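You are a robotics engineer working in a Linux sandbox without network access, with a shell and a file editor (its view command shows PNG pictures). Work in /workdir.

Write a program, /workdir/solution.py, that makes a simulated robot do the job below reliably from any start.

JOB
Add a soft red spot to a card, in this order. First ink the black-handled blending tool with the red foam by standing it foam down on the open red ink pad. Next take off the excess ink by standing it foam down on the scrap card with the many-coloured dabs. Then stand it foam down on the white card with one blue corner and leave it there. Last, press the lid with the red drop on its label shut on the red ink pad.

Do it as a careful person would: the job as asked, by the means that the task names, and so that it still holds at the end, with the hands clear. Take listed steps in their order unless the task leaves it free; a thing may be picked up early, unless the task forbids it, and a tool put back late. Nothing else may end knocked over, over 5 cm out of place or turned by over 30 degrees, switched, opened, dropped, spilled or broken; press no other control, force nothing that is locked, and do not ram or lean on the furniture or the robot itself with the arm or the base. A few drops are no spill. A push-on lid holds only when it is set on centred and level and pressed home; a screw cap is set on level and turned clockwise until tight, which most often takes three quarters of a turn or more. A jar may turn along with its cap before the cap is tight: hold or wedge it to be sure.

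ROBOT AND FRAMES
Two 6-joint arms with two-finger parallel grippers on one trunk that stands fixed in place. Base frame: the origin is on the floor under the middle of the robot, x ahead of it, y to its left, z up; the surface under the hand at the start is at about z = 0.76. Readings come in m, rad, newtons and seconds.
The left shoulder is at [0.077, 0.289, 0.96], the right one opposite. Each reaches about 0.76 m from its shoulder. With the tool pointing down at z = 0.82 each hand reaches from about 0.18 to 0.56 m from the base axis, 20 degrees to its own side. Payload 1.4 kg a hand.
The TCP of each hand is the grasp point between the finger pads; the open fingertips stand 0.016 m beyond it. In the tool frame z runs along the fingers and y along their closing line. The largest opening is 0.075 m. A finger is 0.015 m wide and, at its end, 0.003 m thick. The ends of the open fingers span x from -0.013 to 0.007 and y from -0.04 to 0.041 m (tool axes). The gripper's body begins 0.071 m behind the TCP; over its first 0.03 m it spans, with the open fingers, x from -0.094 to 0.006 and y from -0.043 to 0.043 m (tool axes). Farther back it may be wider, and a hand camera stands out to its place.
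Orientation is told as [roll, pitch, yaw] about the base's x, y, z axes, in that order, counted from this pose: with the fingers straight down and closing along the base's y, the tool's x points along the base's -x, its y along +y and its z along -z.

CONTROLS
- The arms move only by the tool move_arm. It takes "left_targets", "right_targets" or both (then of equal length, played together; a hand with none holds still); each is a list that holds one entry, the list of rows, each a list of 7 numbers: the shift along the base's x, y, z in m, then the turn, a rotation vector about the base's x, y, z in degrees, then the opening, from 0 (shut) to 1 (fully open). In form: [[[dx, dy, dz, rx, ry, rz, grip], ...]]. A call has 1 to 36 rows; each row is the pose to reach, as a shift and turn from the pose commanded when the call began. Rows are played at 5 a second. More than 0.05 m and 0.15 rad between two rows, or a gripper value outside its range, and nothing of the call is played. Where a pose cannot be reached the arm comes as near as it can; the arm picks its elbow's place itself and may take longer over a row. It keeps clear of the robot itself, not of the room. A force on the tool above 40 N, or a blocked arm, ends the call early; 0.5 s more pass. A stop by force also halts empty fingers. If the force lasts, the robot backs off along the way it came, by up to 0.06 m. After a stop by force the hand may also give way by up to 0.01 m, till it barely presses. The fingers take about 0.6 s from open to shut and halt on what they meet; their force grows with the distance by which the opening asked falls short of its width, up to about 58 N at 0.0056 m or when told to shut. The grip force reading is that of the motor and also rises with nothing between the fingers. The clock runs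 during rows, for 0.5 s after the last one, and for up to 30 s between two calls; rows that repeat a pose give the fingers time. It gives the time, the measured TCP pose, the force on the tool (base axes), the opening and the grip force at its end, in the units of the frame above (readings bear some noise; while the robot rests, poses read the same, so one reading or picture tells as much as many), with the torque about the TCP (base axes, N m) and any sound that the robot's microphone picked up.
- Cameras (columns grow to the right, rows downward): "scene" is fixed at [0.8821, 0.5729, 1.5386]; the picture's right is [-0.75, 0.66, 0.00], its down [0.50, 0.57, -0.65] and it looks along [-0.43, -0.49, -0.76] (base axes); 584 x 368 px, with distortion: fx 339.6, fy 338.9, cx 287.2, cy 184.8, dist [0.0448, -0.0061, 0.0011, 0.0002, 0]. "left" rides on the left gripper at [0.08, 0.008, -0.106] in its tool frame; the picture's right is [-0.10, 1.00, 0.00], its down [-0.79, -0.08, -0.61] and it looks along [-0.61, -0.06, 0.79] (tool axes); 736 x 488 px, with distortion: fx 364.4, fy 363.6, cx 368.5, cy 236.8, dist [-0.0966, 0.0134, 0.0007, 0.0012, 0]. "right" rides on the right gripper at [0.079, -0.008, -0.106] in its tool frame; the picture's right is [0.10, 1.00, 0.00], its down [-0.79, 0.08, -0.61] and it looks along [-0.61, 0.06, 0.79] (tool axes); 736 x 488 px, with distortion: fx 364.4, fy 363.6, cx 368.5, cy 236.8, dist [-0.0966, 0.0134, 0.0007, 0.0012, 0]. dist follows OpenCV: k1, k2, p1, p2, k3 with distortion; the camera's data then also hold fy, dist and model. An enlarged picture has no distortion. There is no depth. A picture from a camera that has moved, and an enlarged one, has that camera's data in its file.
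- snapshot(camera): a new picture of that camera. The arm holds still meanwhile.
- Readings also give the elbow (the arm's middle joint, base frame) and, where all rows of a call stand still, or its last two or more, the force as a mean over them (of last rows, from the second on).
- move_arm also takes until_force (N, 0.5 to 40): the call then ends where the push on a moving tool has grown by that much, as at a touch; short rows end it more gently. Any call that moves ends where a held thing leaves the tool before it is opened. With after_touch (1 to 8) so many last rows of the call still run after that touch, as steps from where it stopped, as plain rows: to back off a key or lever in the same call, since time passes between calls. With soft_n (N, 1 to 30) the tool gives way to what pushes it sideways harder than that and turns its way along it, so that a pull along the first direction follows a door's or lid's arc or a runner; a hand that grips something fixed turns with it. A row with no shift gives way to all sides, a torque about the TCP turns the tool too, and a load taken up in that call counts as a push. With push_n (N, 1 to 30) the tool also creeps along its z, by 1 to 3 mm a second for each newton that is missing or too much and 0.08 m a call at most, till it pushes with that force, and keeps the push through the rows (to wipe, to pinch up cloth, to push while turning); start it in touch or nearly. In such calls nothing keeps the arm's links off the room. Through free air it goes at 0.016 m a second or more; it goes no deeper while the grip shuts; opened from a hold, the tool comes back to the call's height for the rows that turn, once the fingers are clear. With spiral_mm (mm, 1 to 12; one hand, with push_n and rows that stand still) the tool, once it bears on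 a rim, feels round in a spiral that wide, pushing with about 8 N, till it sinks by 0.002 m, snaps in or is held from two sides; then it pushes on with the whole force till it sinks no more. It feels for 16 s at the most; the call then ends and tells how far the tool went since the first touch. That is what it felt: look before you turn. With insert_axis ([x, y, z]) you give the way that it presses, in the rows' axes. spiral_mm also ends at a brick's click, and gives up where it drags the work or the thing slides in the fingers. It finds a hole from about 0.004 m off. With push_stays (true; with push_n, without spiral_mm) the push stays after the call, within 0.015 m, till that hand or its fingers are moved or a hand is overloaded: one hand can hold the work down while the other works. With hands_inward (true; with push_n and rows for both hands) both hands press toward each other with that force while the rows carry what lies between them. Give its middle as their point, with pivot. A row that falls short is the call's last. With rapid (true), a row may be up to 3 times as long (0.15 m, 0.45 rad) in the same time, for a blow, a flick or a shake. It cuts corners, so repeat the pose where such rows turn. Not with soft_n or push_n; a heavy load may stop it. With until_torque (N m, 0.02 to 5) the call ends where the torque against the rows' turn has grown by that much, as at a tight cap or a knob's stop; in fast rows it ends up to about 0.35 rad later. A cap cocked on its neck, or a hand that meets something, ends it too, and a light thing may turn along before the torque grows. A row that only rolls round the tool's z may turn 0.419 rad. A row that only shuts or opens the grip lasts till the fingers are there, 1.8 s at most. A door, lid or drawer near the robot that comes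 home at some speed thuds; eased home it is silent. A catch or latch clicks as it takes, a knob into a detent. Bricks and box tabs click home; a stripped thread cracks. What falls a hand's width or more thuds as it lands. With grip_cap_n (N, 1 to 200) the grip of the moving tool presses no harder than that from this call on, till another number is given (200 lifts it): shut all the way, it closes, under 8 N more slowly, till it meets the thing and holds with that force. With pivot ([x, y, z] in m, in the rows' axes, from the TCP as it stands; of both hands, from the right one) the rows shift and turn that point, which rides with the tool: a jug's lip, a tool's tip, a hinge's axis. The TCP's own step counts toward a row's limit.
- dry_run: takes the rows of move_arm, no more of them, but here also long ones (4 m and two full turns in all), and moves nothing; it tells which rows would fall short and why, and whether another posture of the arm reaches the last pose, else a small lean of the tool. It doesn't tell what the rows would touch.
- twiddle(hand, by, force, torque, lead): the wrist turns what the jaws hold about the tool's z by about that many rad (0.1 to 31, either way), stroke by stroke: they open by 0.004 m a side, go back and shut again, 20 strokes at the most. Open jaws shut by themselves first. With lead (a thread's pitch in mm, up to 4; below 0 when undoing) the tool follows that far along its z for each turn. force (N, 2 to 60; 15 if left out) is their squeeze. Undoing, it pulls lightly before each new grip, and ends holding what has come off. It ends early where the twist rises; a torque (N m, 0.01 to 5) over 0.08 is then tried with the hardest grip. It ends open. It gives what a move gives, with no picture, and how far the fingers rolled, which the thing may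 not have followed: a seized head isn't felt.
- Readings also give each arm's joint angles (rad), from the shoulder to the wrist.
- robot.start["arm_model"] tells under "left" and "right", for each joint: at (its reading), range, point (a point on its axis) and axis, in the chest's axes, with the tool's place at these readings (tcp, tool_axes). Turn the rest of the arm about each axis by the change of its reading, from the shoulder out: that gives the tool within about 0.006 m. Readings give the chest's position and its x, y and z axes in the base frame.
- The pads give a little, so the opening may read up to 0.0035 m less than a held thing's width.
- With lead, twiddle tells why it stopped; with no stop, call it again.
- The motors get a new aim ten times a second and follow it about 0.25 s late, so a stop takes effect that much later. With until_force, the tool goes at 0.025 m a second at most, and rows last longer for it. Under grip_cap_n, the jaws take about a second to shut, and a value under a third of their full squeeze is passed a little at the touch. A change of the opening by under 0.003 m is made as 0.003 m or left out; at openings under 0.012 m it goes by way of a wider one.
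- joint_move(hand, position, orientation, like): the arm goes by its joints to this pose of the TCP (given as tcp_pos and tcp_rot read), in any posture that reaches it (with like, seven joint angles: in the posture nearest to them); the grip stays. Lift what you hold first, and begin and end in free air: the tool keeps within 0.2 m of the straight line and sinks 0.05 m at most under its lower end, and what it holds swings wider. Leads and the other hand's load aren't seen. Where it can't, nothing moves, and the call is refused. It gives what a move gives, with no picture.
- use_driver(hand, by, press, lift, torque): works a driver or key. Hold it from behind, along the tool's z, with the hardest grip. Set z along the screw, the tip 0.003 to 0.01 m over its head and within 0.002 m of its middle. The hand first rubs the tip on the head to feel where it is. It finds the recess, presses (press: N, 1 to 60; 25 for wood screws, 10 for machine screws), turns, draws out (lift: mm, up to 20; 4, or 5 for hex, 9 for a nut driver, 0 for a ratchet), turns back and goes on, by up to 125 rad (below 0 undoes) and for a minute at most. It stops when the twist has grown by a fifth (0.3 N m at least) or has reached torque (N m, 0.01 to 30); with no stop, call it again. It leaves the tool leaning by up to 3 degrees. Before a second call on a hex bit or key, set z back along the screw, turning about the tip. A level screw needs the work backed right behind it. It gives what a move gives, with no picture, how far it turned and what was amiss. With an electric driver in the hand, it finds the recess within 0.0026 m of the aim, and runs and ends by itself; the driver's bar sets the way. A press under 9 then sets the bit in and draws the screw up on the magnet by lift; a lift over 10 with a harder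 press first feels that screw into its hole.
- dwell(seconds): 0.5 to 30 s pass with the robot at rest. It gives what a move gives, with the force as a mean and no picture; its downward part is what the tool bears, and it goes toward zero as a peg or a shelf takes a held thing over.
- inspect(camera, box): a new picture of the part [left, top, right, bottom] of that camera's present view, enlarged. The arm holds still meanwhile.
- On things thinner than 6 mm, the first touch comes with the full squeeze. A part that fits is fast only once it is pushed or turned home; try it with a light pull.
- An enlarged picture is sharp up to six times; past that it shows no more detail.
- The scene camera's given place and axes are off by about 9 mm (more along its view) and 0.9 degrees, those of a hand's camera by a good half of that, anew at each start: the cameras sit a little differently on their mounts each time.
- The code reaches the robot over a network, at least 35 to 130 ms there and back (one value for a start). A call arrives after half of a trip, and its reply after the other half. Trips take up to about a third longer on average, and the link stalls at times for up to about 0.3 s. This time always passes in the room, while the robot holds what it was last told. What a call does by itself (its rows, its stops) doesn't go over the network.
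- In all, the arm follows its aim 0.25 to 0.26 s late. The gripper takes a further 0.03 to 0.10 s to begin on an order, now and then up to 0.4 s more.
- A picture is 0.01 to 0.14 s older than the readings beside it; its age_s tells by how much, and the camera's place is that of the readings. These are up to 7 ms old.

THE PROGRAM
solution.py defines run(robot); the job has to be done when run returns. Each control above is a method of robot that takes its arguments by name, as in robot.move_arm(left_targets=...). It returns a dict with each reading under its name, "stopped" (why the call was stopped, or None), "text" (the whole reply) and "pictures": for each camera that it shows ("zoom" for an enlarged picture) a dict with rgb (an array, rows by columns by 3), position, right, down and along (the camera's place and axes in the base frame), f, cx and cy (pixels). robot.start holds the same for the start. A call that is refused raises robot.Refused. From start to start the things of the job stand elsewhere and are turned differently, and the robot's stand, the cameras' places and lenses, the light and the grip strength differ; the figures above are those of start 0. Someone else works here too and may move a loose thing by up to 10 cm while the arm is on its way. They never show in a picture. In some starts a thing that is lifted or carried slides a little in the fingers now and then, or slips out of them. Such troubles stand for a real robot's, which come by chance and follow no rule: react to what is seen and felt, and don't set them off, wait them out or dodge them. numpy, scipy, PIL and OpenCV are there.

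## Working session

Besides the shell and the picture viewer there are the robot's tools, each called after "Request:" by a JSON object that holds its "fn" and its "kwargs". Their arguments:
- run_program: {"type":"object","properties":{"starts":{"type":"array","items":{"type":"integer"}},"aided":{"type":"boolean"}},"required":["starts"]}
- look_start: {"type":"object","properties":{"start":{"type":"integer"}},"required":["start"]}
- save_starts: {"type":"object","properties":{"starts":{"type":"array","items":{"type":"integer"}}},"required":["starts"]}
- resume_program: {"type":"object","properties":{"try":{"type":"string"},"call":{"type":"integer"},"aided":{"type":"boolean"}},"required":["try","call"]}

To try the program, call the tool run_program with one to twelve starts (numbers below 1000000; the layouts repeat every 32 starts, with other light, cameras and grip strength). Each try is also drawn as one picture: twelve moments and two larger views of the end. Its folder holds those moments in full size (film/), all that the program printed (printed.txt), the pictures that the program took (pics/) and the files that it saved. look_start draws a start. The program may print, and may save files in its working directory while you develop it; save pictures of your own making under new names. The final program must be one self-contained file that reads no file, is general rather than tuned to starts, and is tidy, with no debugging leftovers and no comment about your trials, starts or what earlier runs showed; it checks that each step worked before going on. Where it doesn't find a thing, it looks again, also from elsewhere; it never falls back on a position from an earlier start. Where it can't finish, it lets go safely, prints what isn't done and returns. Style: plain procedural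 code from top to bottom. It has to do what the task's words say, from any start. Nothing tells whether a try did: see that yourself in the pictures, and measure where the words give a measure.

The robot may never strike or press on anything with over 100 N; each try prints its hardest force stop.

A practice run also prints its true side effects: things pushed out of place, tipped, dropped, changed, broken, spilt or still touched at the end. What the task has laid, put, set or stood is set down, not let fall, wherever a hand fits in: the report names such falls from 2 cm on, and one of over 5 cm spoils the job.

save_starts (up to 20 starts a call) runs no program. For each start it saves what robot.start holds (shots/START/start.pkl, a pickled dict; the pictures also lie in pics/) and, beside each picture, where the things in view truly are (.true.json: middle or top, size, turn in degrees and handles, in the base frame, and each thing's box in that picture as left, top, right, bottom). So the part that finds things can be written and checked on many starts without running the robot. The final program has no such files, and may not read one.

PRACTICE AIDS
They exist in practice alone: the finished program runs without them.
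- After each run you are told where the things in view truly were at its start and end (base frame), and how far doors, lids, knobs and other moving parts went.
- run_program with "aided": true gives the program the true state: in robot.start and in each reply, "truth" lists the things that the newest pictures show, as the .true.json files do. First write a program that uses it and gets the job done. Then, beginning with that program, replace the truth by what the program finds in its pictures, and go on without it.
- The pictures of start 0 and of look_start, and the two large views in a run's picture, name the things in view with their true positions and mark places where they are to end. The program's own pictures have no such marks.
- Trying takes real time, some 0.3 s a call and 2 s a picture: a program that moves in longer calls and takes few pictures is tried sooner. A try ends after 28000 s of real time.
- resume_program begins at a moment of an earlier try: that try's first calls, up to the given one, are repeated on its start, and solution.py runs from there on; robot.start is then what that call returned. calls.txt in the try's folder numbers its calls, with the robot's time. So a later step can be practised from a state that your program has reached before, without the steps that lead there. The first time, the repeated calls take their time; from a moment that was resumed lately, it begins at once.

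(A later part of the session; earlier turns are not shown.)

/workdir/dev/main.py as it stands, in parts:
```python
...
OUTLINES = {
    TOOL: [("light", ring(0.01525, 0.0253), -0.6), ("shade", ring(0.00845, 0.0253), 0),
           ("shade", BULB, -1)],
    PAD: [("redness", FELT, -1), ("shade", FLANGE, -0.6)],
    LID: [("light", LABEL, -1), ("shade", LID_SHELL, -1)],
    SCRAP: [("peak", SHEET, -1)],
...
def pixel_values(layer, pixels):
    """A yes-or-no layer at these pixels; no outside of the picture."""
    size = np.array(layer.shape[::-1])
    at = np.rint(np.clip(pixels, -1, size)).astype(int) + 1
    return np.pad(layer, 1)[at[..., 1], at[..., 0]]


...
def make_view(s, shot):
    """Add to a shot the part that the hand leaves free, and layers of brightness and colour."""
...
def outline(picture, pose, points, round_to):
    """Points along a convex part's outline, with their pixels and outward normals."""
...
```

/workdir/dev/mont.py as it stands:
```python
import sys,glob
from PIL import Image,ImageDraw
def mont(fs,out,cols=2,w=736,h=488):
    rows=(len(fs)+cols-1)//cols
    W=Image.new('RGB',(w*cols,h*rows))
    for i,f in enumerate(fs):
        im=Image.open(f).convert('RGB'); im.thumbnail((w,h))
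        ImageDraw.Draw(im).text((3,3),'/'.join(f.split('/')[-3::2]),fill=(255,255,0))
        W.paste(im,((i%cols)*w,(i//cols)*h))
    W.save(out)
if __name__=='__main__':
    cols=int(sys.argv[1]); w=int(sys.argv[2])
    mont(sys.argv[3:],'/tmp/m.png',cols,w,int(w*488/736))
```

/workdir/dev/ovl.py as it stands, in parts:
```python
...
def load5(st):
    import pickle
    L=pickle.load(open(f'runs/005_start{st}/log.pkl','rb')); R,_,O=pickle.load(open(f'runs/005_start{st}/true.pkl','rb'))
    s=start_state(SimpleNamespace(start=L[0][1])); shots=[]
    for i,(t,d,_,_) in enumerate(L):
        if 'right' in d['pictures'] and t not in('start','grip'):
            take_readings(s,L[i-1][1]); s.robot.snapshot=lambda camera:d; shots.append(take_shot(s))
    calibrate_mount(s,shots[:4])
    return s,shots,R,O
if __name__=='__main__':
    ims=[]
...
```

Request:
{"fn": "run_program", "kwargs": {"starts": [0], "aided": true}}

```text
start 0: the program ran to its end; ended at 152 s after 141 calls; force stops 0; side effects: none; picture: runs/006_start0/film.png
truly, at the start (base frame, m): blending tool for red ink middle [0.443, -0.254, 0.802], turned -87.0 degrees; red ink pad middle [0.318, -0.173, 0.768], turned -20.0 degrees; scrap card with trial dabs middle [0.5, -0.41, 0.761], its own corners [[0.423, -0.366, 0.76], [0.438, -0.473, 0.76], [0.577, -0.454, 0.76], [0.562, -0.347, 0.76]], 100% lying open; white card with a blue corner middle [0.589, -0.174, 0.761], its own corners [[0.519, -0.119, 0.76], [0.519, -0.227, 0.76], [0.659, -0.228, 0.76], [0.659, -0.12, 0.76]], 100% lying open; red foam pad middle [0.443, -0.254, 0.763], turned -87.0 degrees; red ink pad lid middle [0.42, -0.01, 0.767], turned -90.0 degrees; blending tool for blue ink middle [0.603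, -0.256, 0.773], turned -84.0 degrees; blue foam pad middle [0.641, -0.251, 0.779], turned -84.0 degrees; blue ink pad middle [0.595, -0.042, 0.768], turned -59.0 degrees; cream card middle [0.57, 0.315, 0.761], its own corners [[0.502, 0.371, 0.76], [0.498, 0.263, 0.76], [0.638, 0.258, 0.76], [0.642, 0.366, 0.76]], 100% lying open; blue ink pad lid middle [0.684, 0.001, 0.767], turned -64.0 degrees
truly, at the end (base frame, m): blending tool for red ink middle [0.501, -0.408, 0.803], turned -110.0 degrees; red ink pad middle [0.311, -0.196, 0.768], turned -20.0 degrees; scrap card with trial dabs middle [0.5, -0.41, 0.76], its own corners [[0.423, -0.366, 0.76], [0.438, -0.473, 0.76], [0.576, -0.454, 0.76], [0.562, -0.347, 0.76]], 100% lying open; white card with a blue corner middle [0.589, -0.174, 0.761], its own corners [[0.519, -0.119, 0.76], [0.519, -0.227, 0.76], [0.659, -0.228, 0.76], [0.659, -0.12, 0.76]], 100% lying open; red ink pad lid middle [0.361, -0.096, 0.767], turned -157.0 degrees; blue ink pad middle [0.595, -0.042, 0.768], turned -59.0 degrees; blue ink pad lid middle [0.684, 0.001, 0.767], turned -64.0 degrees; blending tool for blue ink middle [0.603, -0.256, 0.773], turned -84.0 degrees; blue foam pad middle [0.641, -0.251, 0.779], turned -84.0 degrees; cream card middle [0.57, 0.315, 0.761], its own corners [[0.502, 0.371, 0.76], [0.498, 0.263, 0.76], [0.638, 0.258, 0.76], [0.642, 0.366, 0.76]], 100% lying open; white gift tag blank middle [0.735, 0.18, 0.761], its own corners [[0.696, 0.211, 0.76], [0.69, 0.157, 0.76], [0.774, 0.149, 0.76], [0.78, 0.202, 0.76]], 100% lying open; stamping platform lid middle [0.578, 0.53, 0.773], turned to -0.5 degrees (shut 0.0, open 171.0); yellow ink pad lid middle [0.804, -0.068, 0.772], turned -97.0 degrees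; yellow ink pad middle [0.804, -0.068, 0.768], turned -97.0 degrees; stamping platform middle [0.581, 0.53, 0.769], turned -90.0 degrees; red foam pad middle [0.501, -0.408, 0.764], turned -110.0 degrees
truly, parts that move: stamping platform lid turns from 0 (shut) to 171 (open) degrees: -0.5 at the start, -0.5 to -0.5 on the way, -0.5 at the end; rubber roller turns from 0 (shut) to 360 (open) degrees: 1.8 at the start, 1.8 to 1.8 on the way, 1.8 at the end; heat tool switch turns from -12 (shut) to 12 (open) degrees: -12 at the start, -12 to -12 on the way, -12 at the end
```

```bash
cd /workdir && cut -c1-170 runs/006_start0/log.txt | sed -n 1,200p
```

```text
  1 park_left                    t2 tip [ 367.  -255.3  191.6] d [0 0 0] F [ 0. -0.  0.] gap 75.0 0N  
  2 survey/move                  t4 tip [ 272.5 -269.9  228.9] d [-96.8 -14.9  38.4] F [5. 0. 2.] gap 75.0 0N  
  3 survey snapshot
  4 survey/move                  t5 tip [ 325.1 -419.4  218.4] d [  54.9 -149.    -9.3] F [-2.  2.  1.] gap 75.0 0N  
  5 survey snapshot
  6 survey/move                  t7 tip [ 399.3 -257.9  219.6] d [ 72.1 158.2   0.7] F [-5. -0. -2.] gap 75.0 0N  
  7 survey snapshot
  8 survey/move                  t9 tip [ 332.7 -121.6  222.9] d [-64.8 138.    1.2] F [-4. -3. -3.] gap 75.0 0N  
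  9 survey snapshot
  9      red ink pad       [ 327.4 -178.2   -4.9] yaw 158.0 tilt 3.6 shown 1.00 match 0.99  | true [ 318. -173.    8.] y-20.0 t0
  9      red lid           [421.6 -14.1 -12.7] yaw -91.7 tilt 1.7 shown 1.00 match 1.00  | true [420. -10.   7.] y-90.0 t0
  9      scrap card        [ 498.  -415.4    2.8] yaw 6.5 tilt 1.0 shown 0.91 match 1.00  | true [ 500. -410.    1.] yNone tNone
  9      white card        [ 591.7 -184.     1.6] yaw -1.4 tilt 0.6 shown 1.00 match 0.96  | true [ 589. -174.    1.] yNone tNone
  9      red ink pad       [ 327.8 -169.6   -9.7] yaw 159.1 tilt 2.5 shown 0.32 match 0.99  | true [ 318. -173.    8.] y-20.0 t0
  9      no fit red lid [427.7 -10.7   0. ]
  9      scrap card        [ 496.1 -409.2    1.9] yaw 7.2 tilt 0.6 shown 0.73 match 1.00  | true [ 500. -410.    1.] yNone tNone
  9      white card        [ 589.6 -176.6    1.8] yaw -1.1 tilt 0.7 shown 1.00 match 0.98  | true [ 589. -174.    1.] yNone tNone
  9      no fit red ink pad [ 323.4 -168.9    0. ]
  9      red lid           [424.   -5.6  -6. ] yaw -90.3 tilt 0.2 shown 1.00 match 1.00  | true [420. -10.   7.] y-90.0 t0
  9      red blending tool [ 443.4 -253.7    0.7] yaw -2.2 tilt 1.0 shown 1.00 match 0.97  | true [ 443. -254.   42.] y-87.0 t0
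  9      scrap card        [ 496.9 -407.2   -0.6] yaw 8.2 tilt 0.3 shown 0.32 match 1.00  | true [ 500. -410.    1.] yNone tNone
  9      white card        [ 587.8 -172.9   -2.3] yaw -0.2 tilt 0.7 shown 0.62 match 0.97  | true [ 589. -174.    1.] yNone tNone
  9      red ink pad       [ 316.4 -171.4    2.2] yaw 159.7 tilt 1.8 shown 0.43 match 0.98  | true [ 318. -173.    8.] y-20.0 t0
  9      red lid           [421.4  -6.2  -5.2] yaw -90.4 tilt 0.3 shown 1.00 match 0.96  | true [420. -10.   7.] y-90.0 t0
  9      red blending tool [ 441.2 -252.     2.6] yaw -0.6 tilt 0.6 shown 1.00 match 0.97  | true [ 443. -254.   42.] y-87.0 t0
 10 >> lean 20
 11 pick_tool/set_grip           t11 tip [ 331.3 -124.7  226.6] d [0 0 0] F [-3. -2. -2.] gap 52.0 0N  
 12 pick_tool/travel/move        t13 tip [ 442.9 -249.4  118.8] d [ 105.2 -127.1 -112.6] F [-4. -1. -0.] gap 52.0 0N  
 13 pick_tool/travel/settle/move t14 tip [ 439.6 -250.9  102.3] d [ -1.6  -2.5 -15.1] F [-1. -0.  1.] gap 52.0 0N  
 14 pick_tool/take_view snapshot
 14      red blending tool [ 443.5 -254.9    2.1] yaw -3.2 tilt 0.4 shown 1.00 match 0.94  | true [ 443. -254.   42.] y-87.0 t0
 14 >> see True
 15 pick_tool/settle/move        t16 tip [ 444.3 -254.4   59.2] d [  3.9  -3.4 -44. ] F [-0.  1.  2.] gap 52.0 0N  
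 16 pick_tool/take_view snapshot
 16      red blending tool [ 442.9 -255.     2.9] yaw 1.2 tilt 0.4 shown 1.00 match 0.95  | true [ 443. -254.   42.] y-87.0 t0
 16 >> see True
 17 pick_tool/settle/move        t17 tip [ 443.1 -255.2   13.7] d [ -1.4  -0.2 -45.5] F [-0.  1.  3.] gap 52.0 0N  
 18 pick_tool/take_view snapshot
 18      red blending tool [ 443.5 -254.8    2.3] yaw 2.4 tilt 0.4 shown 0.86 match 0.78  | true [ 443. -254.   42.] y-87.0 t0
 18 >> see True
 19 pick_tool/set_grip           t20 tip [ 442.7 -254.4   12.4] d [0 0 0] F [1. 0. 1.] gap 30.1 22N {'grip_cap_n': 25} 
 20 pick_tool/take_view snapshot
 20      no fit red blending tool [ 443.6 -255.2    2.5]
 20 >> gap 0.0301 False
 21 stand_tool/move              t21 tip [ 436.9 -255.9   35.9] d [ 0.1  0.4 32.6] F [-0. -0. -3.] gap 30.1 23N  
 22 stand_tool/take_view snapshot
 22      no fit red blending tool [ 437.4 -256.6   25.8]
 22 >> lifted 0.0301 False
 23 stand_tool/move              t23 tip [ 386.9 -217.    48.8] d [-53.8  40.    9.1] F [ 4.  0. -1.] gap 30.1 22N  
 24 stand_tool/take_view snapshot
 24      no fit red blending tool [ 388.  -217.8   38.9]
 24      red ink pad       [ 319.4 -171.4    1.1] yaw 160.4 tilt 1.4 shown 0.56 match 0.88  | true [ 318. -173.    8.] y-20.0 t0
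 24 >> short 0.0301 False True
 25 stand_tool/move              t25 tip [ 318.  -170.7   47.5] d [-68.3  45.1  -3.9] F [ 4.  1. -1.] gap 30.1 22N  
 26 stand_tool/settle/move       t26 tip [ 321.1 -170.4   41.2] d [ 0.7 -0.5 -9.9] F [-0.  0.  3.] gap 30.1 22N  
 27 stand_tool/settle/move       t26 tip [ 317.8 -171.6   36.3] d [-2.2 -0.8 -3.6] F [-1.  0.  2.] gap 30.1 23N  
 28 stand_tool/take_view snapshot
 28      no fit red blending tool [ 319.1 -172.2   26. ]
 28      red ink pad       [ 318.8 -172.     1.2] yaw 159.1 tilt 1.4 shown 0.87 match 0.78  | true [ 318. -173.    8.] y-20.0 t0
 28 >> over 0.0301 False True
 29 stand_tool/move              t28 tip [ 317.5 -171.2   27.1] d [ -0.7  -0.1 -13.1] F [-0.  1.  6.] gap 30.1 22N  
 30 stand_tool/take_view snapshot
 30      no fit red blending tool [ 318.8 -171.7   17.2]
 31 stand_tool/set_grip          t30 tip [ 317.8 -170.9   27.6] d [0 0 0] F [-0. -1.  2.] gap 52.1 0N  
 32 stand_tool                   t32 tip [ 317.8 -170.9   27.6] d [0 0 0] F [-1.  0.  1.] gap 52.1 0N {'seconds': 1} 
 33 stand_tool/move              t33 tip [ 313.9 -173.2  106.2] d [ 0.  0. 90.] F [ 0.  0. -2.] gap 52.1 0N  
 34 stand_tool/take_view snapshot
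 34      no fit red blending tool [ 442.  -254.4   15.5]
 34      red blending tool [ 318.4 -170.6   18.3] yaw 5.8 tilt 1.0 shown 1.00 match 0.93  | true [ 320. -171.   58.] y-68.0 t0
 34      red ink pad       [ 317.8 -171.2    0.6] yaw 159.6 tilt 0.9 shown 0.81 match 0.96  | true [ 319. -173.    8.] y-20.0 t0
 34 >> left True True
 35 >> lean 20
 36 pick_tool/set_grip           t35 tip [ 313.6 -173.2  106.2] d [0 0 0] F [-1. -1. -2.] gap 52.1 0N  
 37 pick_tool/travel/settle/move t36 tip [ 318.2 -171.1  118.5] d [ 3.6  2.3 12.9] F [ 0. -1. -2.] gap 52.1 0N  
 38 pick_tool/take_view snapshot
 38      red blending tool [ 317.3 -170.2   18.7] yaw 4.3 tilt 1.1 shown 1.00 match 0.94  | true [ 320. -171.   58.] y-68.0 t0
 38 >> see True
 39 pick_tool/settle/move        t37 tip [ 319.  -170.1   81.6] d [ -1.4   0.9 -43.8] F [ 1. -1.  2.] gap 52.1 0N  
 40 pick_tool/settle/move        t38 tip [ 317.4 -169.4   74.9] d [-1.5  0.  -6.8] F [-0. -0.  2.] gap 52.1 0N  
 41 pick_tool/take_view snapshot
 41      red blending tool [ 317.3 -170.2   18. ] yaw 5.0 tilt 1.0 shown 1.00 match 0.94  | true [ 320. -171.   58.] y-68.0 t0
 41 >> see True
 42 pick_tool/settle/move        t40 tip [ 315.7 -170.2   30. ] d [ -0.5  -0.6 -45.8] F [0. 1. 2.] gap 52.1 0N  
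 43 pick_tool/take_view snapshot
 43      no fit red blending tool [ 317.3 -170.2   15.5]
 43 >> see False
 44 pick_tool/set_grip           t42 tip [ 314.  -170.    27.9] d [0 0 0] F [ 1. -1.  1.] gap 30.2 22N {'grip_cap_n': 25} 
 45 pick_tool/take_view snapshot
 45      no fit red blending tool [ 318.  -170.7   17.9]
 45 >> gap 0.0302 False
 46 stand_tool/move              t44 tip [ 310.3 -171.8   40.5] d [-1.1  0.5 17. ] F [ 2.  1. -3.] gap 30.2 22N  
 47 stand_tool/take_view snapshot
 47      no fit red blending tool [ 314.3 -172.4   30.4]
 47 >> lifted 0.0302 False
 48 stand_tool/move              t46 tip [ 448.1 -333.3   47.2] d [ 133.2 -166.4    4.4] F [-4.  1.  1.] gap 30.1 21N  
 49 stand_tool/take_view snapshot
 49      no fit red blending tool [ 450.7 -335.6   37.5]
 49      scrap card        [ 498.4 -409.9    0.2] yaw 7.9 tilt 1.2 shown 0.74 match 1.00  | true [ 500. -410.    1.] yNone tNone
 49 >> short 0.0301 False True
 50 stand_tool/move              t48 tip [ 499.6 -404.7   45.7] d [ 48.7 -72.7  -2.3] F [-2.  2. -0.] gap 30.1 21N  
 51 stand_tool/settle/move       t49 tip [ 496.6 -407.    25.1] d [ -3.6  -2.6 -23.3] F [-1.  1.  2.] gap 30.1 21N  
 52 stand_tool/take_view snapshot
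 52      no fit red blending tool [ 498.4 -409.5   15.3]
 52      scrap card        [ 499.1 -410.     1.1] yaw 8.0 tilt 1.1 shown 0.68 match 1.00  | true [ 500. -410.    1.] yNone tNone
 52 >> over 0.0301 False True
 53 stand_tool/move              t51 tip [ 497.7 -408.4   13.5] d [  0.6  -0.6 -17.8] F [ 1. -0.  4.] gap 30.1 21N  
 54 stand_tool/take_view snapshot
 54      no fit red blending tool [ 499.8 -410.4    3.2]
 55 stand_tool/set_grip          t53 tip [ 497.8 -407.7   13.9] d [0 0 0] F [1. 0. 1.] gap 52.1 0N  
 56 stand_tool                   t54 tip [ 497.7 -407.7   13.9] d [0 0 0] F [ 1. -0.  1.] gap 52.1 0N {'seconds': 1} 
 57 stand_tool/move              t56 tip [ 492.9 -406.2   83.6] d [ 0.  0. 90.] F [ 0. -1. -3.] gap 52.1 0N  
 58 stand_tool/take_view snapshot
 58      no fit red blending tool [ 317.3 -170.2    0.5]
 58      scrap card        [ 499.3 -409.6    1.6] yaw 8.1 tilt 1.0 shown 0.66 match 0.94  | true [ 500. -410.    0.] yNone tNone
 58 >> left False True
 59 >> lean 20
 60 pick_tool/set_grip           t58 tip [ 493.  -406.3   83.7] d [0 0 0] F [-0.  0. -2.] gap 52.1 0N  
 61 pick_tool/travel/move        t59 tip [ 494.4 -406.6  118.9] d [ 0.   0.  35.2] F [ 0.  0. -2.] gap 52.1 0N  
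 62 pick_tool/travel/move        t62 tip [ 320.2 -178.3  129.5] d [-177.   232.5    0. ] F [ 2.  2. -1.] gap 52.1 0N  
 63 pick_tool/travel/settle/move t62 tip [ 317.5 -172.3  123.5] d [ -2.8   7.8 -10.5] F [ 0. -2.  2.] gap 52.1 0N  
 64 pick_tool/travel/settle/move t63 tip [ 316.3 -170.7  117.2] d [-0.1  2.  -4.4] F [-0. -1.  2.] gap 52.1 0N  
 65 pick_tool/take_view snapshot
 65      no fit red blending tool [ 317.3 -170.2    0.5]
 65 >> see False
 66 pick_tool/settle/move        t65 tip [ 315.7 -170.1   73.7] d [  0.6   0.9 -43.1] F [4. 1. 1.] gap 52.1 0N  
 67 pick_tool/take_view snapshot
 67      no fit red blending tool [ 317.3 -170.2    0.5]
 67 >> see False
 68 pick_tool/settle/move        t66 tip [ 316.6 -169.5   30.7] d [  1.4   0.2 -44.7] F [-1. -0.  2.] gap 52.1 0N  
 69 pick_tool/take_view snapshot
 69      no fit red blending tool [ 317.3 -170.2    0.5]
 69 >> see False
 70 pick_tool/set_grip           t70 tip [ 314.8 -168.2   28.6] d [0 0 0] F [-0.  1.  0.] gap 0.7 0N {'grip_cap_n': 25} 
 71 pick_tool/take_view snapshot
 71      no fit red blending tool [ 317.5 -170.5   18.1]
 71 >> gap 0.0007 False
 72 stand_tool/move              t71 tip [ 312.1 -169.7   41.8] d [-0.6  0.3 16.8] F [ 3.  1. -3.] gap 0.7 0N  
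 73 stand_tool/take_view snapshot
 73      no fit red blending tool [ 315.4 -171.9   31.4]
 73 >> lifted 0.0007 False
 74 stand_tool/move              t74 tip [ 504.3 -164.8   48.2] d [189.7   1.2   3.5] F [-6. -2. -1.] gap 0.7 0N  
 75 stand_tool/take_view snapshot
 75      no fit red blending tool [ 507.  -167.5   37.6]
 75      white card        [ 587.8 -172.9   -1. ] yaw -0.1 tilt 1.1 shown 0.78 match 0.96  | true [ 589. -174.    1.] yNone tNone
 75 >> short 0.0007 False True
 76 stand_tool/move              t75 tip [ 588.7 -169.2   47. ] d [81.6 -4.7 -2.8] F [-9. -3. -1.] gap 0.7 0N  
 77 stand_tool/settle/move       t76 tip [ 586.1 -170.2   25. ] d [ -2.1  -1.2 -24. ] F [0. 0. 0.] gap 0.7 0N  
 78 stand_tool/take_view snapshot
 78      no fit red blending tool [ 588.6 -173.1   14.4]
 78      white card        [ 590.  -172.7    0.5] yaw -0.0 tilt 0.8 shown 0.75 match 0.98  | true [ 589. -174.    1.] yNone tNone
 78 >> over 0.0007 False True
 79 stand_tool/move              t78 tip [ 589.2 -169.3    9.4] d [  1.5   0.4 -16.9] F [0. 1. 2.] gap 0.7 0N  
 80 stand_tool/take_view snapshot
 80      no fit red blending tool [ 591.4 -172.1   -1.4]
 81 stand_tool/set_grip          t80 tip [ 587.4 -170.     6. ] d [0 0 0] F [-6. -2.  1.] gap 51.5 0N  
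 82 stand_tool                   t81 tip [ 587.5 -170.     6. ] d [0 0 0] F [-7. -2. -0.] gap 51.5 0N {'seconds': 1} 
 83 stand_tool/move              t83 tip [ 584.6 -170.9   79.8] d [ 0.  0. 90.] F [ 0. -0. -3.] gap 51.5 0N  
 84 stand_tool/take_view snapshot
 84      no fit red blending tool [ 318.2 -169.9    0.5]
 84      white card        [ 590.2 -172.1    1.4] yaw -0.0 tilt 0.7 shown 0.67 match 0.99  | true [ 589. -174.    1.] yNone tNone
 84 >> left False True
 85 shut_lid/set_grip            t85 tip [ 584.8 -171.1   79.9] d [0 0 0] F [-1. -1. -2.] gap 75.0 0N  
 86 >> lid lean 0
 87 shut_lid/travel/move         t86 tip [ 588.4 -171.   136.9] d [ 0.  0. 45.] F [-14.  -4.  -3.] gap 75.0 0N  
 88 shut_lid/travel/move         t88 tip [ 318.9 -171.8  127.1] d [-264.8    1.3  -11.8] F [4. 1. 1.] gap 75.0 0N  
 89 shut_lid/travel/settle/move  t90 tip [ 317.3 -172.2   60.4] d [ -0.9   0.8 -71.6] F [1. 0. 2.] gap 75.0 0N  
 90 shut_lid/travel/settle/move  t90 tip [ 314.7 -171.7   54.2] d [ 1.   1.3 -4.9] F [-2. -0.  2.] gap 75.0 0N  
 91 shut_lid/take_view snapshot
 91      red ink pad       [ 315.4 -173.     0.8] yaw 160.1 tilt 0.3 shown 0.90 match 0.88  | true [ 319. -172.    8.] y-20.0 t0
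 91 >> pad True
 92 shut_lid/travel/move         t92 tip [ 314.9 -170.8   78.5] d [ 0.   0.  30.6] F [-1. -1. -2.] gap 75.0 0N  
 93 shut_lid/travel/move         t96 tip [425.7  -6.2  87.5] d [104.9 165.4   5.5] F [-5. -5. -2.] gap 75.0 0N  
 94 shut_lid/travel/settle/move  t97 tip [416.2 -10.7  57.3] d [ -5.8   0.8 -18.4] F [ 6.  5. -0.] gap 75.0 0N  
 95 shut_lid/travel/settle/move  t98 tip [420.7  -4.8  67.9] d [ 3.6  5.  11.8] F [ 1. -0. -2.] gap 75.0 0N  
 96 shut_lid/take_view snapshot
 96      red lid           [417.   -6.1   1. ] yaw -89.5 tilt 2.3 shown 1.00 match 0.93  | true [420. -10.   7.] y-90.0 t0
 96 >> see True
 97 shut_lid/settle/move         t99 tip [419.4  -0.   43.5] d [ -4.9  -1.4 -36.8] F [0. 1. 1.] gap 75.0 0N  
 98 shut_lid/settle/move         t100 tip [415.5  -3.8  32. ] d [ -2.2  -4.1 -13.2] F [-2. -2.  1.] gap 75.0 0N  
 99 shut_lid/settle/move         t101 tip [416.   -4.8  31.3] d [ 1.3 -0.6 -1.7] F [-3. -2.  1.] gap 75.0 0N  
100 shut_lid/take_view snapshot
100      red lid           [417.3  -5.3  -0.3] yaw -89.4 tilt 1.6 shown 1.00 match 0.93  | true [420. -10.   7.] y-90.0 t0
100 >> see True
101 shut_lid/settle/move         t102 tip [415.2  -4.8   3.8] d [ -0.3  -1.  -26.9] F [-3. -2.  1.] gap 75.0 0N  
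102 shut_lid/settle/move         t103 tip [416.4  -5.4   3.4] d [2.6 0.3 1. ] F [-6. -5.  2.] gap 75.0 0N  
103 shut_lid/settle/move         t104 tip [417.9  -4.4   4.1] d [1.2 0.7 1.4] F [-2. -2. -0.] gap 75.0 0N  
104 shut_lid/take_view snapshot
104      red lid           [418.1  -5.3  -0.7] yaw -89.5 tilt 0.4 shown 0.98 match 0.85  | true [420. -10.   7.] y-90.0 t0
104 >> see True
105 shut_lid/set_grip            t106 tip [418.3  -4.    4.6] d [0 0 0] F [ 0.  2. -0.] gap 68.2 18N {'grip_cap_n': 20} 
106 shut_lid/take_view snapshot
106      red lid           [420.2  -4.7  -0.3] yaw -89.3 tilt 0.2 shown 0.91 match 0.85 inhand [ 1.2  0.1 21. ] | true [422. -10.   7.] y-90.0 t0
106 >> gap 0.0682 True
107 shut_lid/move                t108 tip [415.   -7.9  26.5] d [ 0.  0. 35.] F [-0.  0. -2.] gap 68.2 17N  
108 shut_lid/take_view snapshot
108      red lid           [416.1  -8.5  21.8] yaw -89.2 tilt 1.7 shown 0.91 match 0.95 inhand [ 1.1  0.1 21. ] | true [418. -13.  28.] y-90.0 t2
108 >> lifted 0.0682 True
109 shut_lid/move                t111 tip [ 344.2 -123.8   45.2] d [ -99.4 -164.    13.3] F [-4. -2. -0.] gap 50.2 0N  stopped in row 13 (right hand): the held thing left
110 shut_lid/settle/move         t113 tip [ 314.9 -170.2   39.4] d [-27.2 -47.6  -5.1] F [-2. -0. -0.] gap 20.2 0N  
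111 shut_lid/settle/move         t114 tip [ 317.4 -171.1   39.1] d [ 2.2 -1.   0.7] F [-2. -0. -1.] gap 0.0 7N  
```

View /workdir/runs/006_start0/film.png

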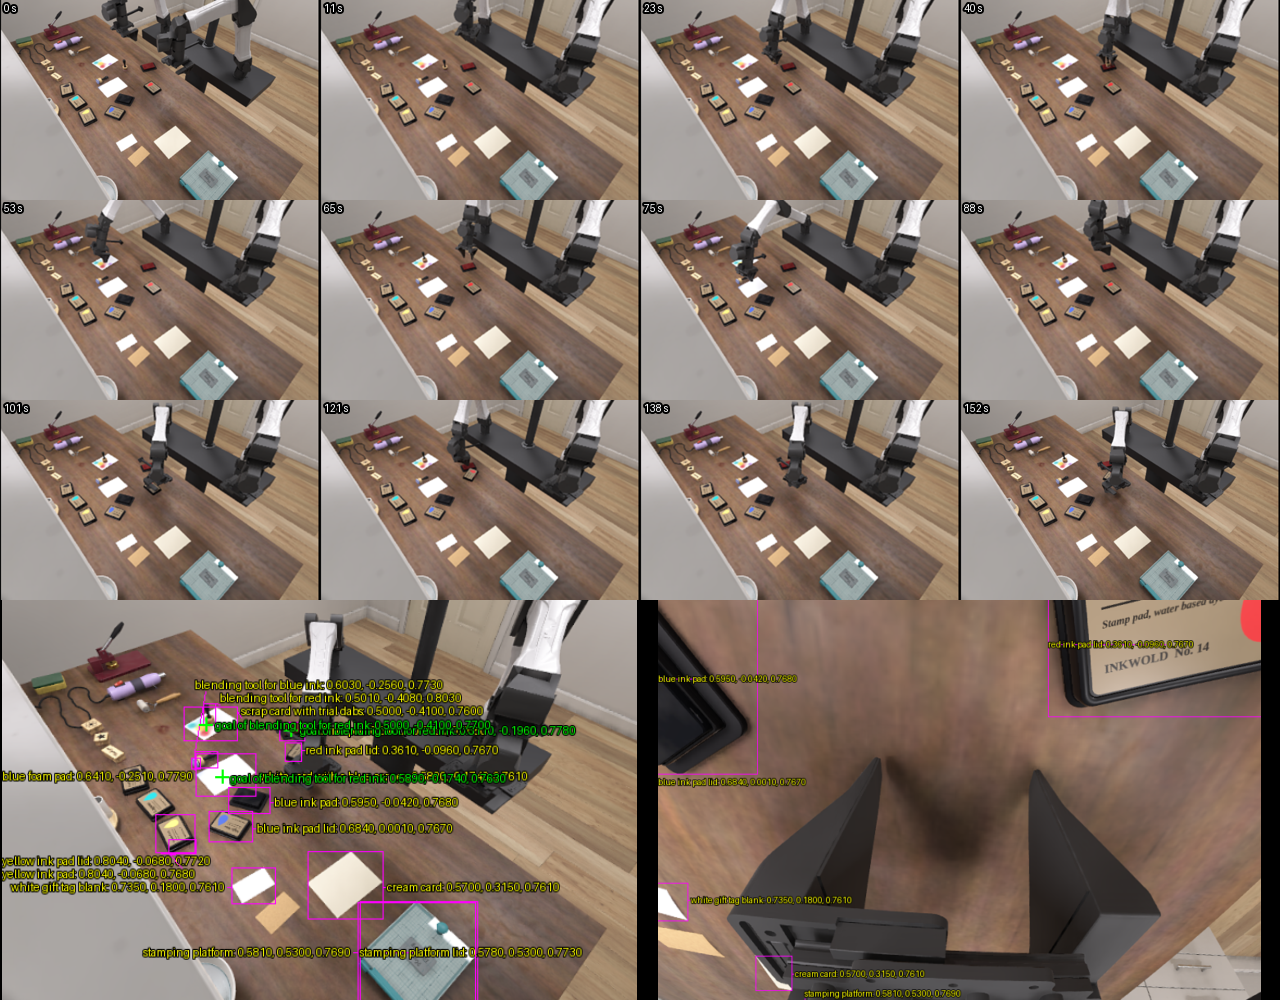

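```bash
cd /workdir/runs/006_start0/pics && python3 /workdir/dev/mont.py 3 640 018_right.png 022_right.png 024_right.png 028_right.png 049_right.png 058_right.png 104_right.png 106_right.png 108_right.png; grep -A22 '^109' ../log.txt | cut -c1-230 | head -40
```

```text
109 shut_lid/move                t111 tip [ 344.2 -123.8   45.2] d [ -99.4 -164.    13.3] F [-4. -2. -0.] gap 50.2 0N  stopped in row 13 (right hand): the held thing left the tool; the commanded pose is now the measured one
110 shut_lid/settle/move         t113 tip [ 314.9 -170.2   39.4] d [-27.2 -47.6  -5.1] F [-2. -0. -0.] gap 20.2 0N  
111 shut_lid/settle/move         t114 tip [ 317.4 -171.1   39.1] d [ 2.2 -1.   0.7] F [-2. -0. -1.] gap 0.0 7N  
112 shut_lid/take_view snapshot
112      no fit red lid [ 316.1 -170.7   34.4]
112      no fit red ink pad [ 316.3 -170.8    0. ]
112      no fit red ink pad [ 316.9 -171.9   -0. ]
112 >> over 0.035 0.0 False False
113 shut_lid/settle/move         t116 tip [ 322.3 -168.7   32.9] d [  0.1  -0.  -12.4] F [ 0. -1.  1.] gap 0.0 6N  
114 shut_lid/settle/move         t116 tip [ 317.3 -171.2   26.3] d [-4.6 -2.3 -5.8] F [1. 1. 0.] gap 0.0 6N  
115 shut_lid/take_view snapshot
115      no fit red lid [ 315.9 -170.8   21.1]
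115      no fit red ink pad [ 316.3 -170.8    0. ]
115      no fit red ink pad [ 313.4 -171.9   -0. ]
115 >> over 0.022 0.0 False False
116 shut_lid/settle/move         t118 tip [ 317.6 -171.6   23.3] d [ 0.4 -0.  -3.1] F [-0.  1.  1.] gap 0.0 6N  
117 shut_lid/take_view snapshot
117      no fit red lid [ 315.9 -171.2   18.3]
117      no fit red ink pad [ 316.3 -170.8    0. ]
117      no fit red ink pad [ 313.4 -171.9   -0. ]
117 >> over 0.018 0.0 False False
118 shut_lid/settle/move         t119 tip [ 317.7 -171.4   18.6] d [ 0.3  0.4 -7.3] F [1. 2. 4.] gap 0.0 6N  
119 shut_lid/settle/move         t120 tip [ 317.6 -171.1   18.4] d [-0.4  0.2 -2.5] F [1. 0. 7.] gap 0.0 6N  Traceback (most recent call last):
  File "/workdir/dev/mont.py", line 13, in <module>
    mont(sys.argv[3:],'/tmp/m.png',cols,w,int(w*488/736))
    ~~~~^^^^^^^^^^^^^^^^^^^^^^^^^^^^^^^^^^^^^^^^^^^^^^^^^
  File "/workdir/dev/mont.py", line 7, in mont
    im=Image.open(f).convert('RGB'); im.thumbnail((w,h))
       ~~~~~~~~~~^^^
    fp = builtins.open(filename, "rb")
FileNotFoundError: [Errno 2] No such file or directory: '022_right.png'
```

View /tmp/m.png

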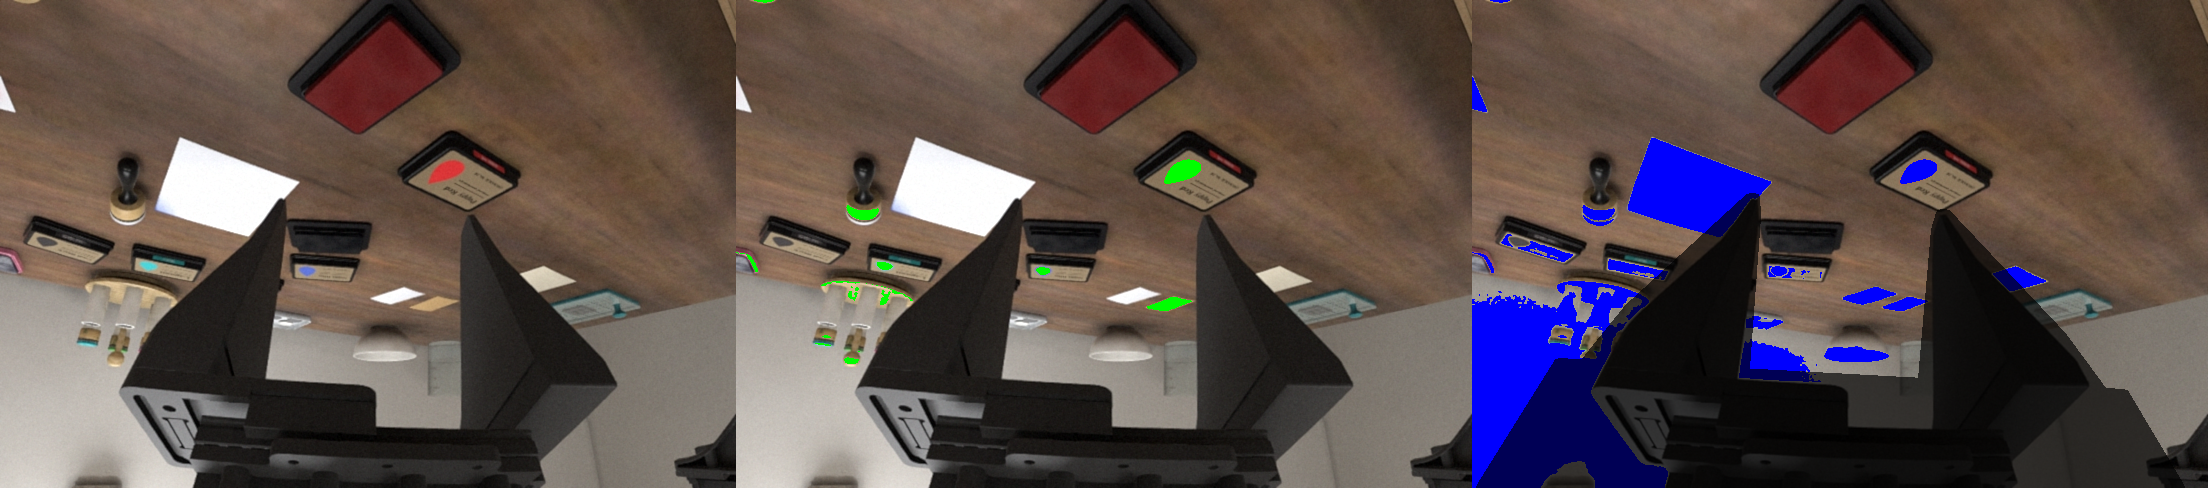

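```bash
cd /workdir/runs/006_start0/ && ls pics | grep png | tr '\n' ' '; ls; ls film; tail -45 log.txt | cut -c1-200
```

```text
000_left.png 000_right.png 000_scene.png 003_right.png 006_right.png 008_right.png 010_right.png 016_right.png 018_right.png 021_right.png 023_right.png 025_right.png 028_right.png 032_right.png 035_right.png 040_right.png 044_right.png 047_right.png 050_right.png 052_right.png 054_right.png 057_right.png 060_right.png 062_right.png 067_right.png 075_right.png 078_right.png 080_right.png 082_right.png 085_right.png 087_right.png 091_right.png 093_right.png 098_right.png 106_right.png 112_right.png 117_right.png 121_right.png 123_right.png 126_right.png 131_right.png 134_right.png 136_right.png 142_right.png 144_right.png 146_right.png 150_right.png 156_right.png 158_right.png 161_right.png 164_right.png calls.txt
film
film.png
log.pkl
log.txt
pics
printed.txt
solution.py
00_0s.png
01_11s.png
02_23s.png
03_40s.png
04_53s.png
05_65s.png
06_75s.png
07_88s.png
08_101s.png
09_121s.png
10_138s.png
11_152s.png
114 shut_lid/settle/move         t116 tip [ 317.3 -171.2   26.3] d [-4.6 -2.3 -5.8] F [1. 1. 0.] gap 0.0 6N  
115 shut_lid/take_view snapshot
115      no fit red lid [ 315.9 -170.8   21.1]
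115      no fit red ink pad [ 316.3 -170.8    0. ]
115      no fit red ink pad [ 313.4 -171.9   -0. ]
115 >> over 0.022 0.0 False False
116 shut_lid/settle/move         t118 tip [ 317.6 -171.6   23.3] d [ 0.4 -0.  -3.1] F [-0.  1.  1.] gap 0.0 6N  
117 shut_lid/take_view snapshot
117      no fit red lid [ 315.9 -171.2   18.3]
117      no fit red ink pad [ 316.3 -170.8    0. ]
117      no fit red ink pad [ 313.4 -171.9   -0. ]
117 >> over 0.018 0.0 False False
118 shut_lid/settle/move         t119 tip [ 317.7 -171.4   18.6] d [ 0.3  0.4 -7.3] F [1. 2. 4.] gap 0.0 6N  
119 shut_lid/settle/move         t120 tip [ 317.6 -171.1   18.4] d [-0.4  0.2 -2.5] F [1. 0. 7.] gap 0.0 6N  
120 shut_lid/settle/move         t121 tip [ 317.1 -170.9   18.5] d [-0.3 -0.1 -2.3] F [1. 1. 8.] gap 0.0 6N  
121 shut_lid/settle/move         t122 tip [ 317.2 -171.1   18.4] d [ 0.2 -0.3 -2.4] F [1. 0. 9.] gap 0.0 7N  
122 shut_lid/take_view snapshot
122      no fit red lid [ 315.8 -170.5   13.2]
122      no fit red ink pad [ 316.3 -170.8    0. ]
122      no fit red ink pad [ 313.4 -171.9   -0. ]
122 >> over 0.011 0.0 False False
123 shut_lid/move                t123 tip [ 317.1 -170.9   17.5] d [  0.4  -0.3 -11.5] F [-2. -2. 18.] gap 0.0 6N  
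124 shut_lid/take_view snapshot
125 shut_lid                     t126 tip [ 317.  -170.7   18. ] d [0 0 0] F [-0. -1. 13.] gap 0.0 6N {'push_n': 10} 
126 shut_lid/take_view snapshot
127 shut_lid/set_grip            t128 tip [ 325.4 -156.4   20.1] d [0 0 0] F [ 2.  2. 14.] gap 74.8 0N  
128 shut_lid/move                t129 tip [ 309.8 -171.6   36. ] d [ 0.  0. 40.] F [-2.  0. -2.] gap 75.0 0N  
129 shut_lid/take_view snapshot
129      no fit red lid [416.1  -8.5   4.7]
129      no fit red lid [ 326.3 -122.6    4.7]
129 >> set False
130 shut_lid/set_grip            t134 tip [ 312.1 -172.5   37. ] d [0 0 0] F [ 1.  0. -1.] gap 21.0 0N  
131 shut_lid/settle/move         t138 tip [423.  -12.2  29.5] d [103.9 163.7 -11. ] F [-5. -6.  1.] gap 21.0 0N  
132 shut_lid/settle/move         t139 tip [415.9  -7.3  26.4] d [-6.5  3.9 -3.5] F [-3. -4.  1.] gap 21.0 0N  
133 shut_lid                     t142 tip [417.6  -6.    2.8] d [0 0 0] F [ 0. -0.  6.] gap 21.0 0N {'push_n': 5} 
134 shut_lid/take_view snapshot
135 shut_lid                     t145 tip [418.3  -6.7   1.1] d [0 0 0] F [-5. -4. 15.] gap 21.2 1N {'push_n': 15} 
136 shut_lid/take_view snapshot
137 shut_lid                     t148 tip [418.1  -6.6  -0.8] d [0 0 0] F [-6. -4. 25.] gap 21.5 2N {'push_n': 28} 
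138 shut_lid/take_view snapshot
139 shut_lid/move                t149 tip [418.3  -6.8   2.2] d [ 0.  0. 50.] F [ 4.  6. 11.] gap 21.1 0N  
140 shut_lid/set_grip            t152 tip [430.3  -4.    5.9] d [0 0 0] F [3. 2. 1.] gap 74.5 0N  
141 shut_lid/take_view snapshot
141      no fit red lid [416.1  -8.5   4.7]
141 >> pressed False
```

```bash
cd /workdir && cat > dev/rl.py <<'E'
import sys,glob,pickle; sys.path.insert(0,'/workdir/dev')
import main as M; from main import *
from PIL import Image
np.set_printoptions(precision=1,suppress=True,linewidth=200)
def load(run):
    "gives start, log, {call: picture}"
    d=glob.glob(f'/workdir/runs/{run}')[0]; st,L=pickle.load(open(d+'/log.pkl','rb'))
    fs=[f for f in sorted(glob.glob(d+'/pics/*_right.png'),key=lambda f:int(f.split('/')[-1].split('_')[0])) if '/000_' not in f]
    P={}
    for (n,k,kw,r),f in zip([l for l in L if l[1]=='snapshot'],fs):
        P[n]=dict(r['pictures']['right'],file=f)
    return st,L,P
def pic(P,n):
    p=dict(P[n]); p['rgb']=np.array(Image.open(p['file']).convert('RGB')); return p
def view_of(P,n,f):
    shot=SimpleNamespace(picture=pic(P,n),gap=f['gap'])
    return make_view(SimpleNamespace(mount=f['mount']),shot)
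def sheet(ims,cols=3):
    ims=ims+[np.zeros_like(ims[0])]*(-len(ims)%cols)
    cv2.imwrite('/tmp/m.png',np.vstack([np.hstack(ims[i:i+cols]) for i in range(0,len(ims),cols)])[...,::-1])
def draw(L,P,n,size=(640,424),gamma=0.7,box=None,fits=True):
    p=pic(P,n); im=(255*(p['rgb']/255.)**gamma).astype(np.uint8)
    x0,y0,x1,y1=box or (0,0,736,488); z=size[0]/(x1-x0)
    im=cv2.warpAffine(im,np.array([[z,0,-z*x0],[0,z,-z*y0]]),size,flags=cv2.INTER_CUBIC)
    for m,k,name,f in L:
        if m==n and k=='fit' and fits:
            v=view_of(P,n,f); pose=f['pose'] if f['pose'] is not None else f['guess']
            for layer,pts,rt in OUTLINES[name]:
                _,u,_=outline(p,pose,pts,rt)
                for a,ok in zip(u,pixel_values(v.free,u)):
                    if np.abs(a).max()<3000: cv2.circle(im,tuple(np.round((a-(x0,y0))*z).astype(int).tolist()),1,((0,255,0) if f['pose'] is not None else (255,0,255)) if ok else (90,90,255),-1)
    cv2.putText(im,str(n),(4,16),0,0.5,(255,255,0)); return im
if __name__=='__main__':
    st,L,P=load(sys.argv[1]); a=sys.argv[2:]
    box=None; fits=True
    if a[0]=='raw': fits=False; a=a[1:]
    if ',' in a[0]: box=tuple(map(int,a[0].split(','))); a=a[1:]
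    sheet([draw(L,P,int(n),box=box,fits=fits) for n in a],3 if len(a)>4 else 2)
E
python3 dev/rl.py 006_start0 18 22 24 28 49 58 104 106 108
```

```text
(no output)
```

View /tmp/m.png

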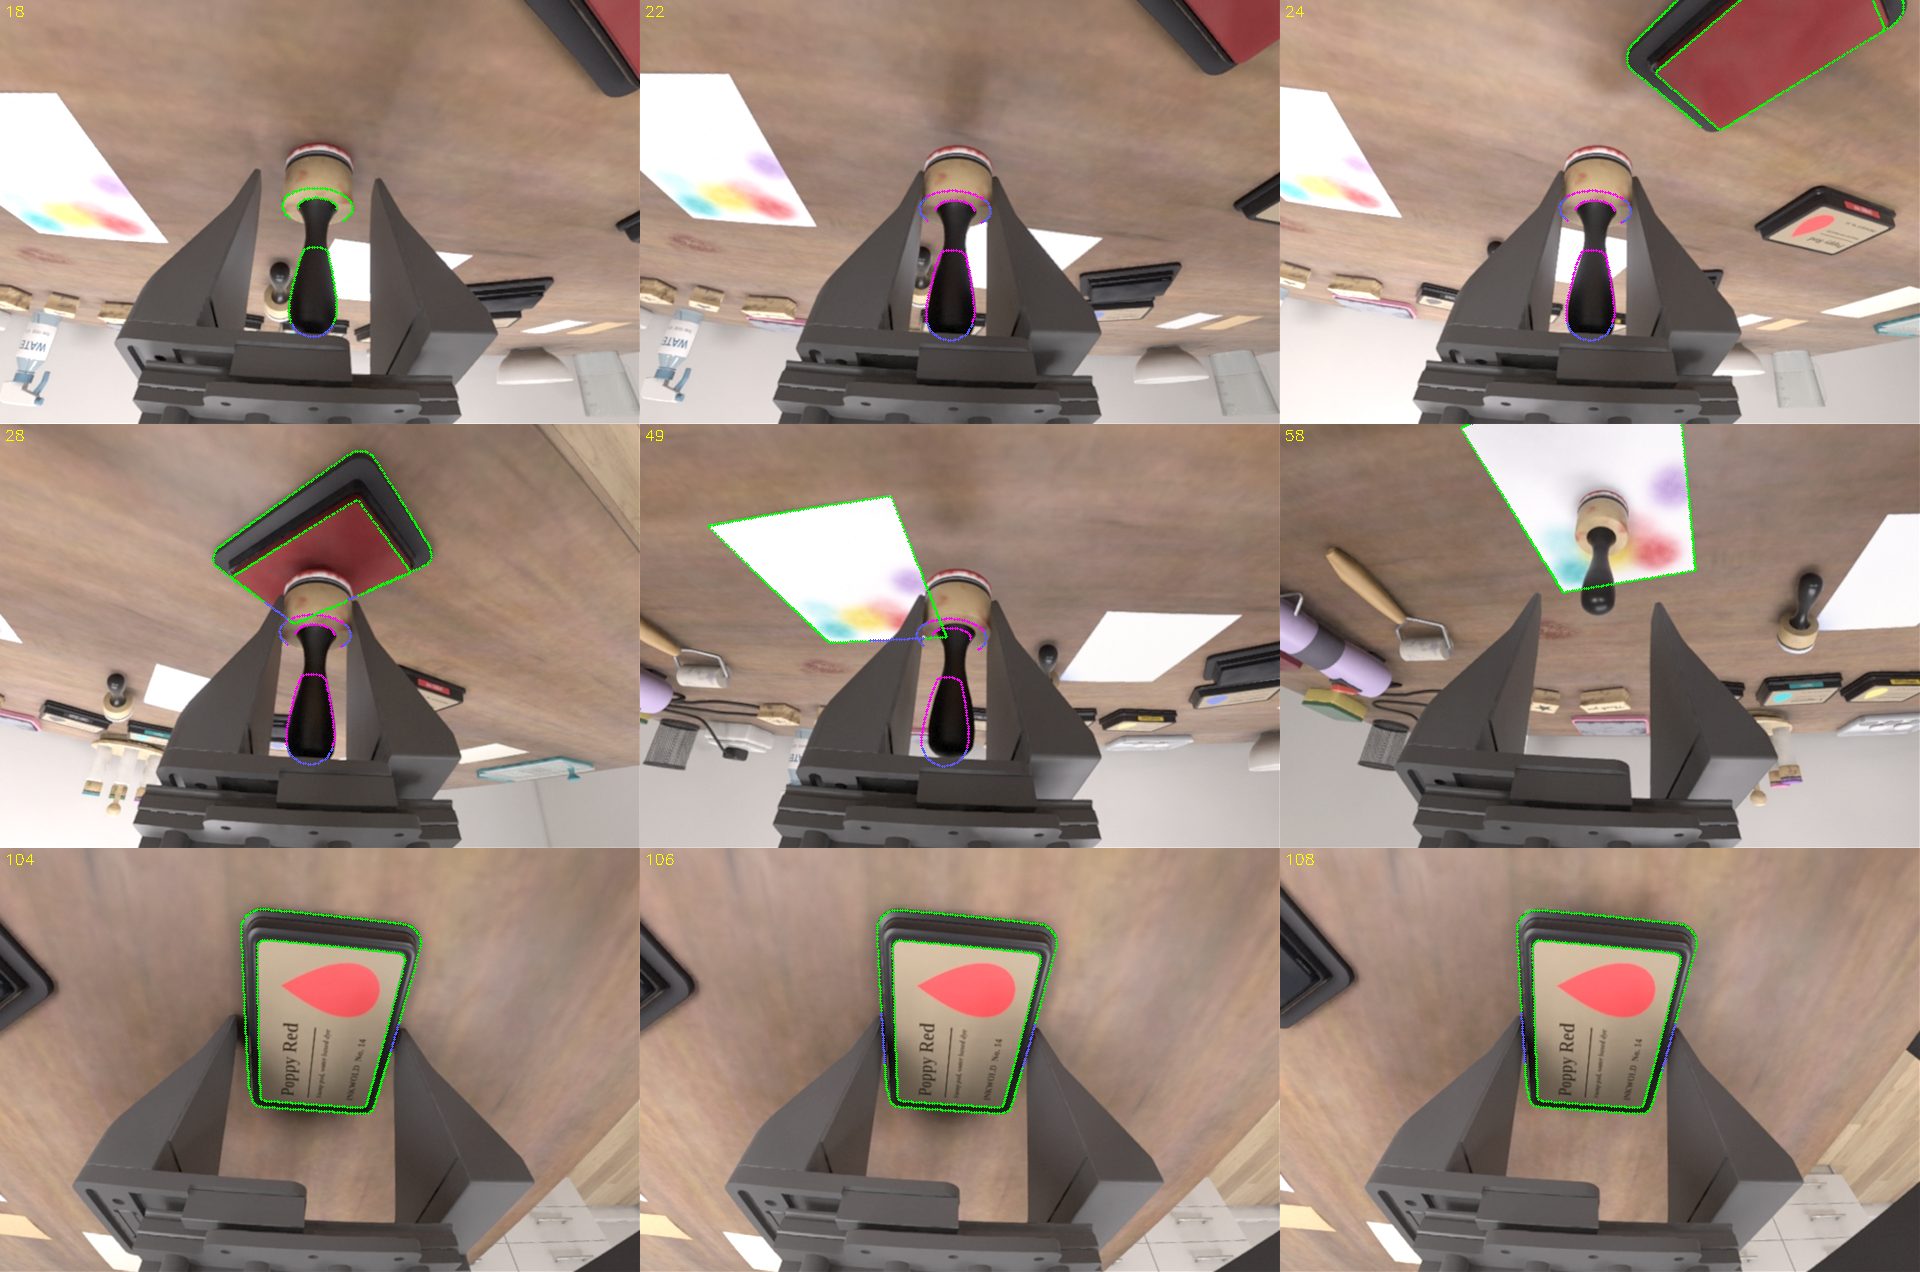

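```bash
cd /workdir && python3 dev/rl.py 006_start0 raw 250,50,510,222 104 106 28 22; python3 - <<'E'
import sys; sys.path.insert(0,'/workdir/dev')
from rl import *
st,L,P=load('006_start0')
sheet([draw(L,P,104,box=(260,55,500,215),gamma=.45,fits=False,size=(960,640)),draw(L,P,106,box=(250,150,370,230),gamma=.45,fits=False,size=(960,640)),draw(L,P,28,box=(230,15,510,202),gamma=.45,fits=False,size=(960,640)),draw(L,P,22,box=(280,150,440,257),gamma=.6,fits=False,size=(960,640))],2)
E
```

```text
(no output)
```

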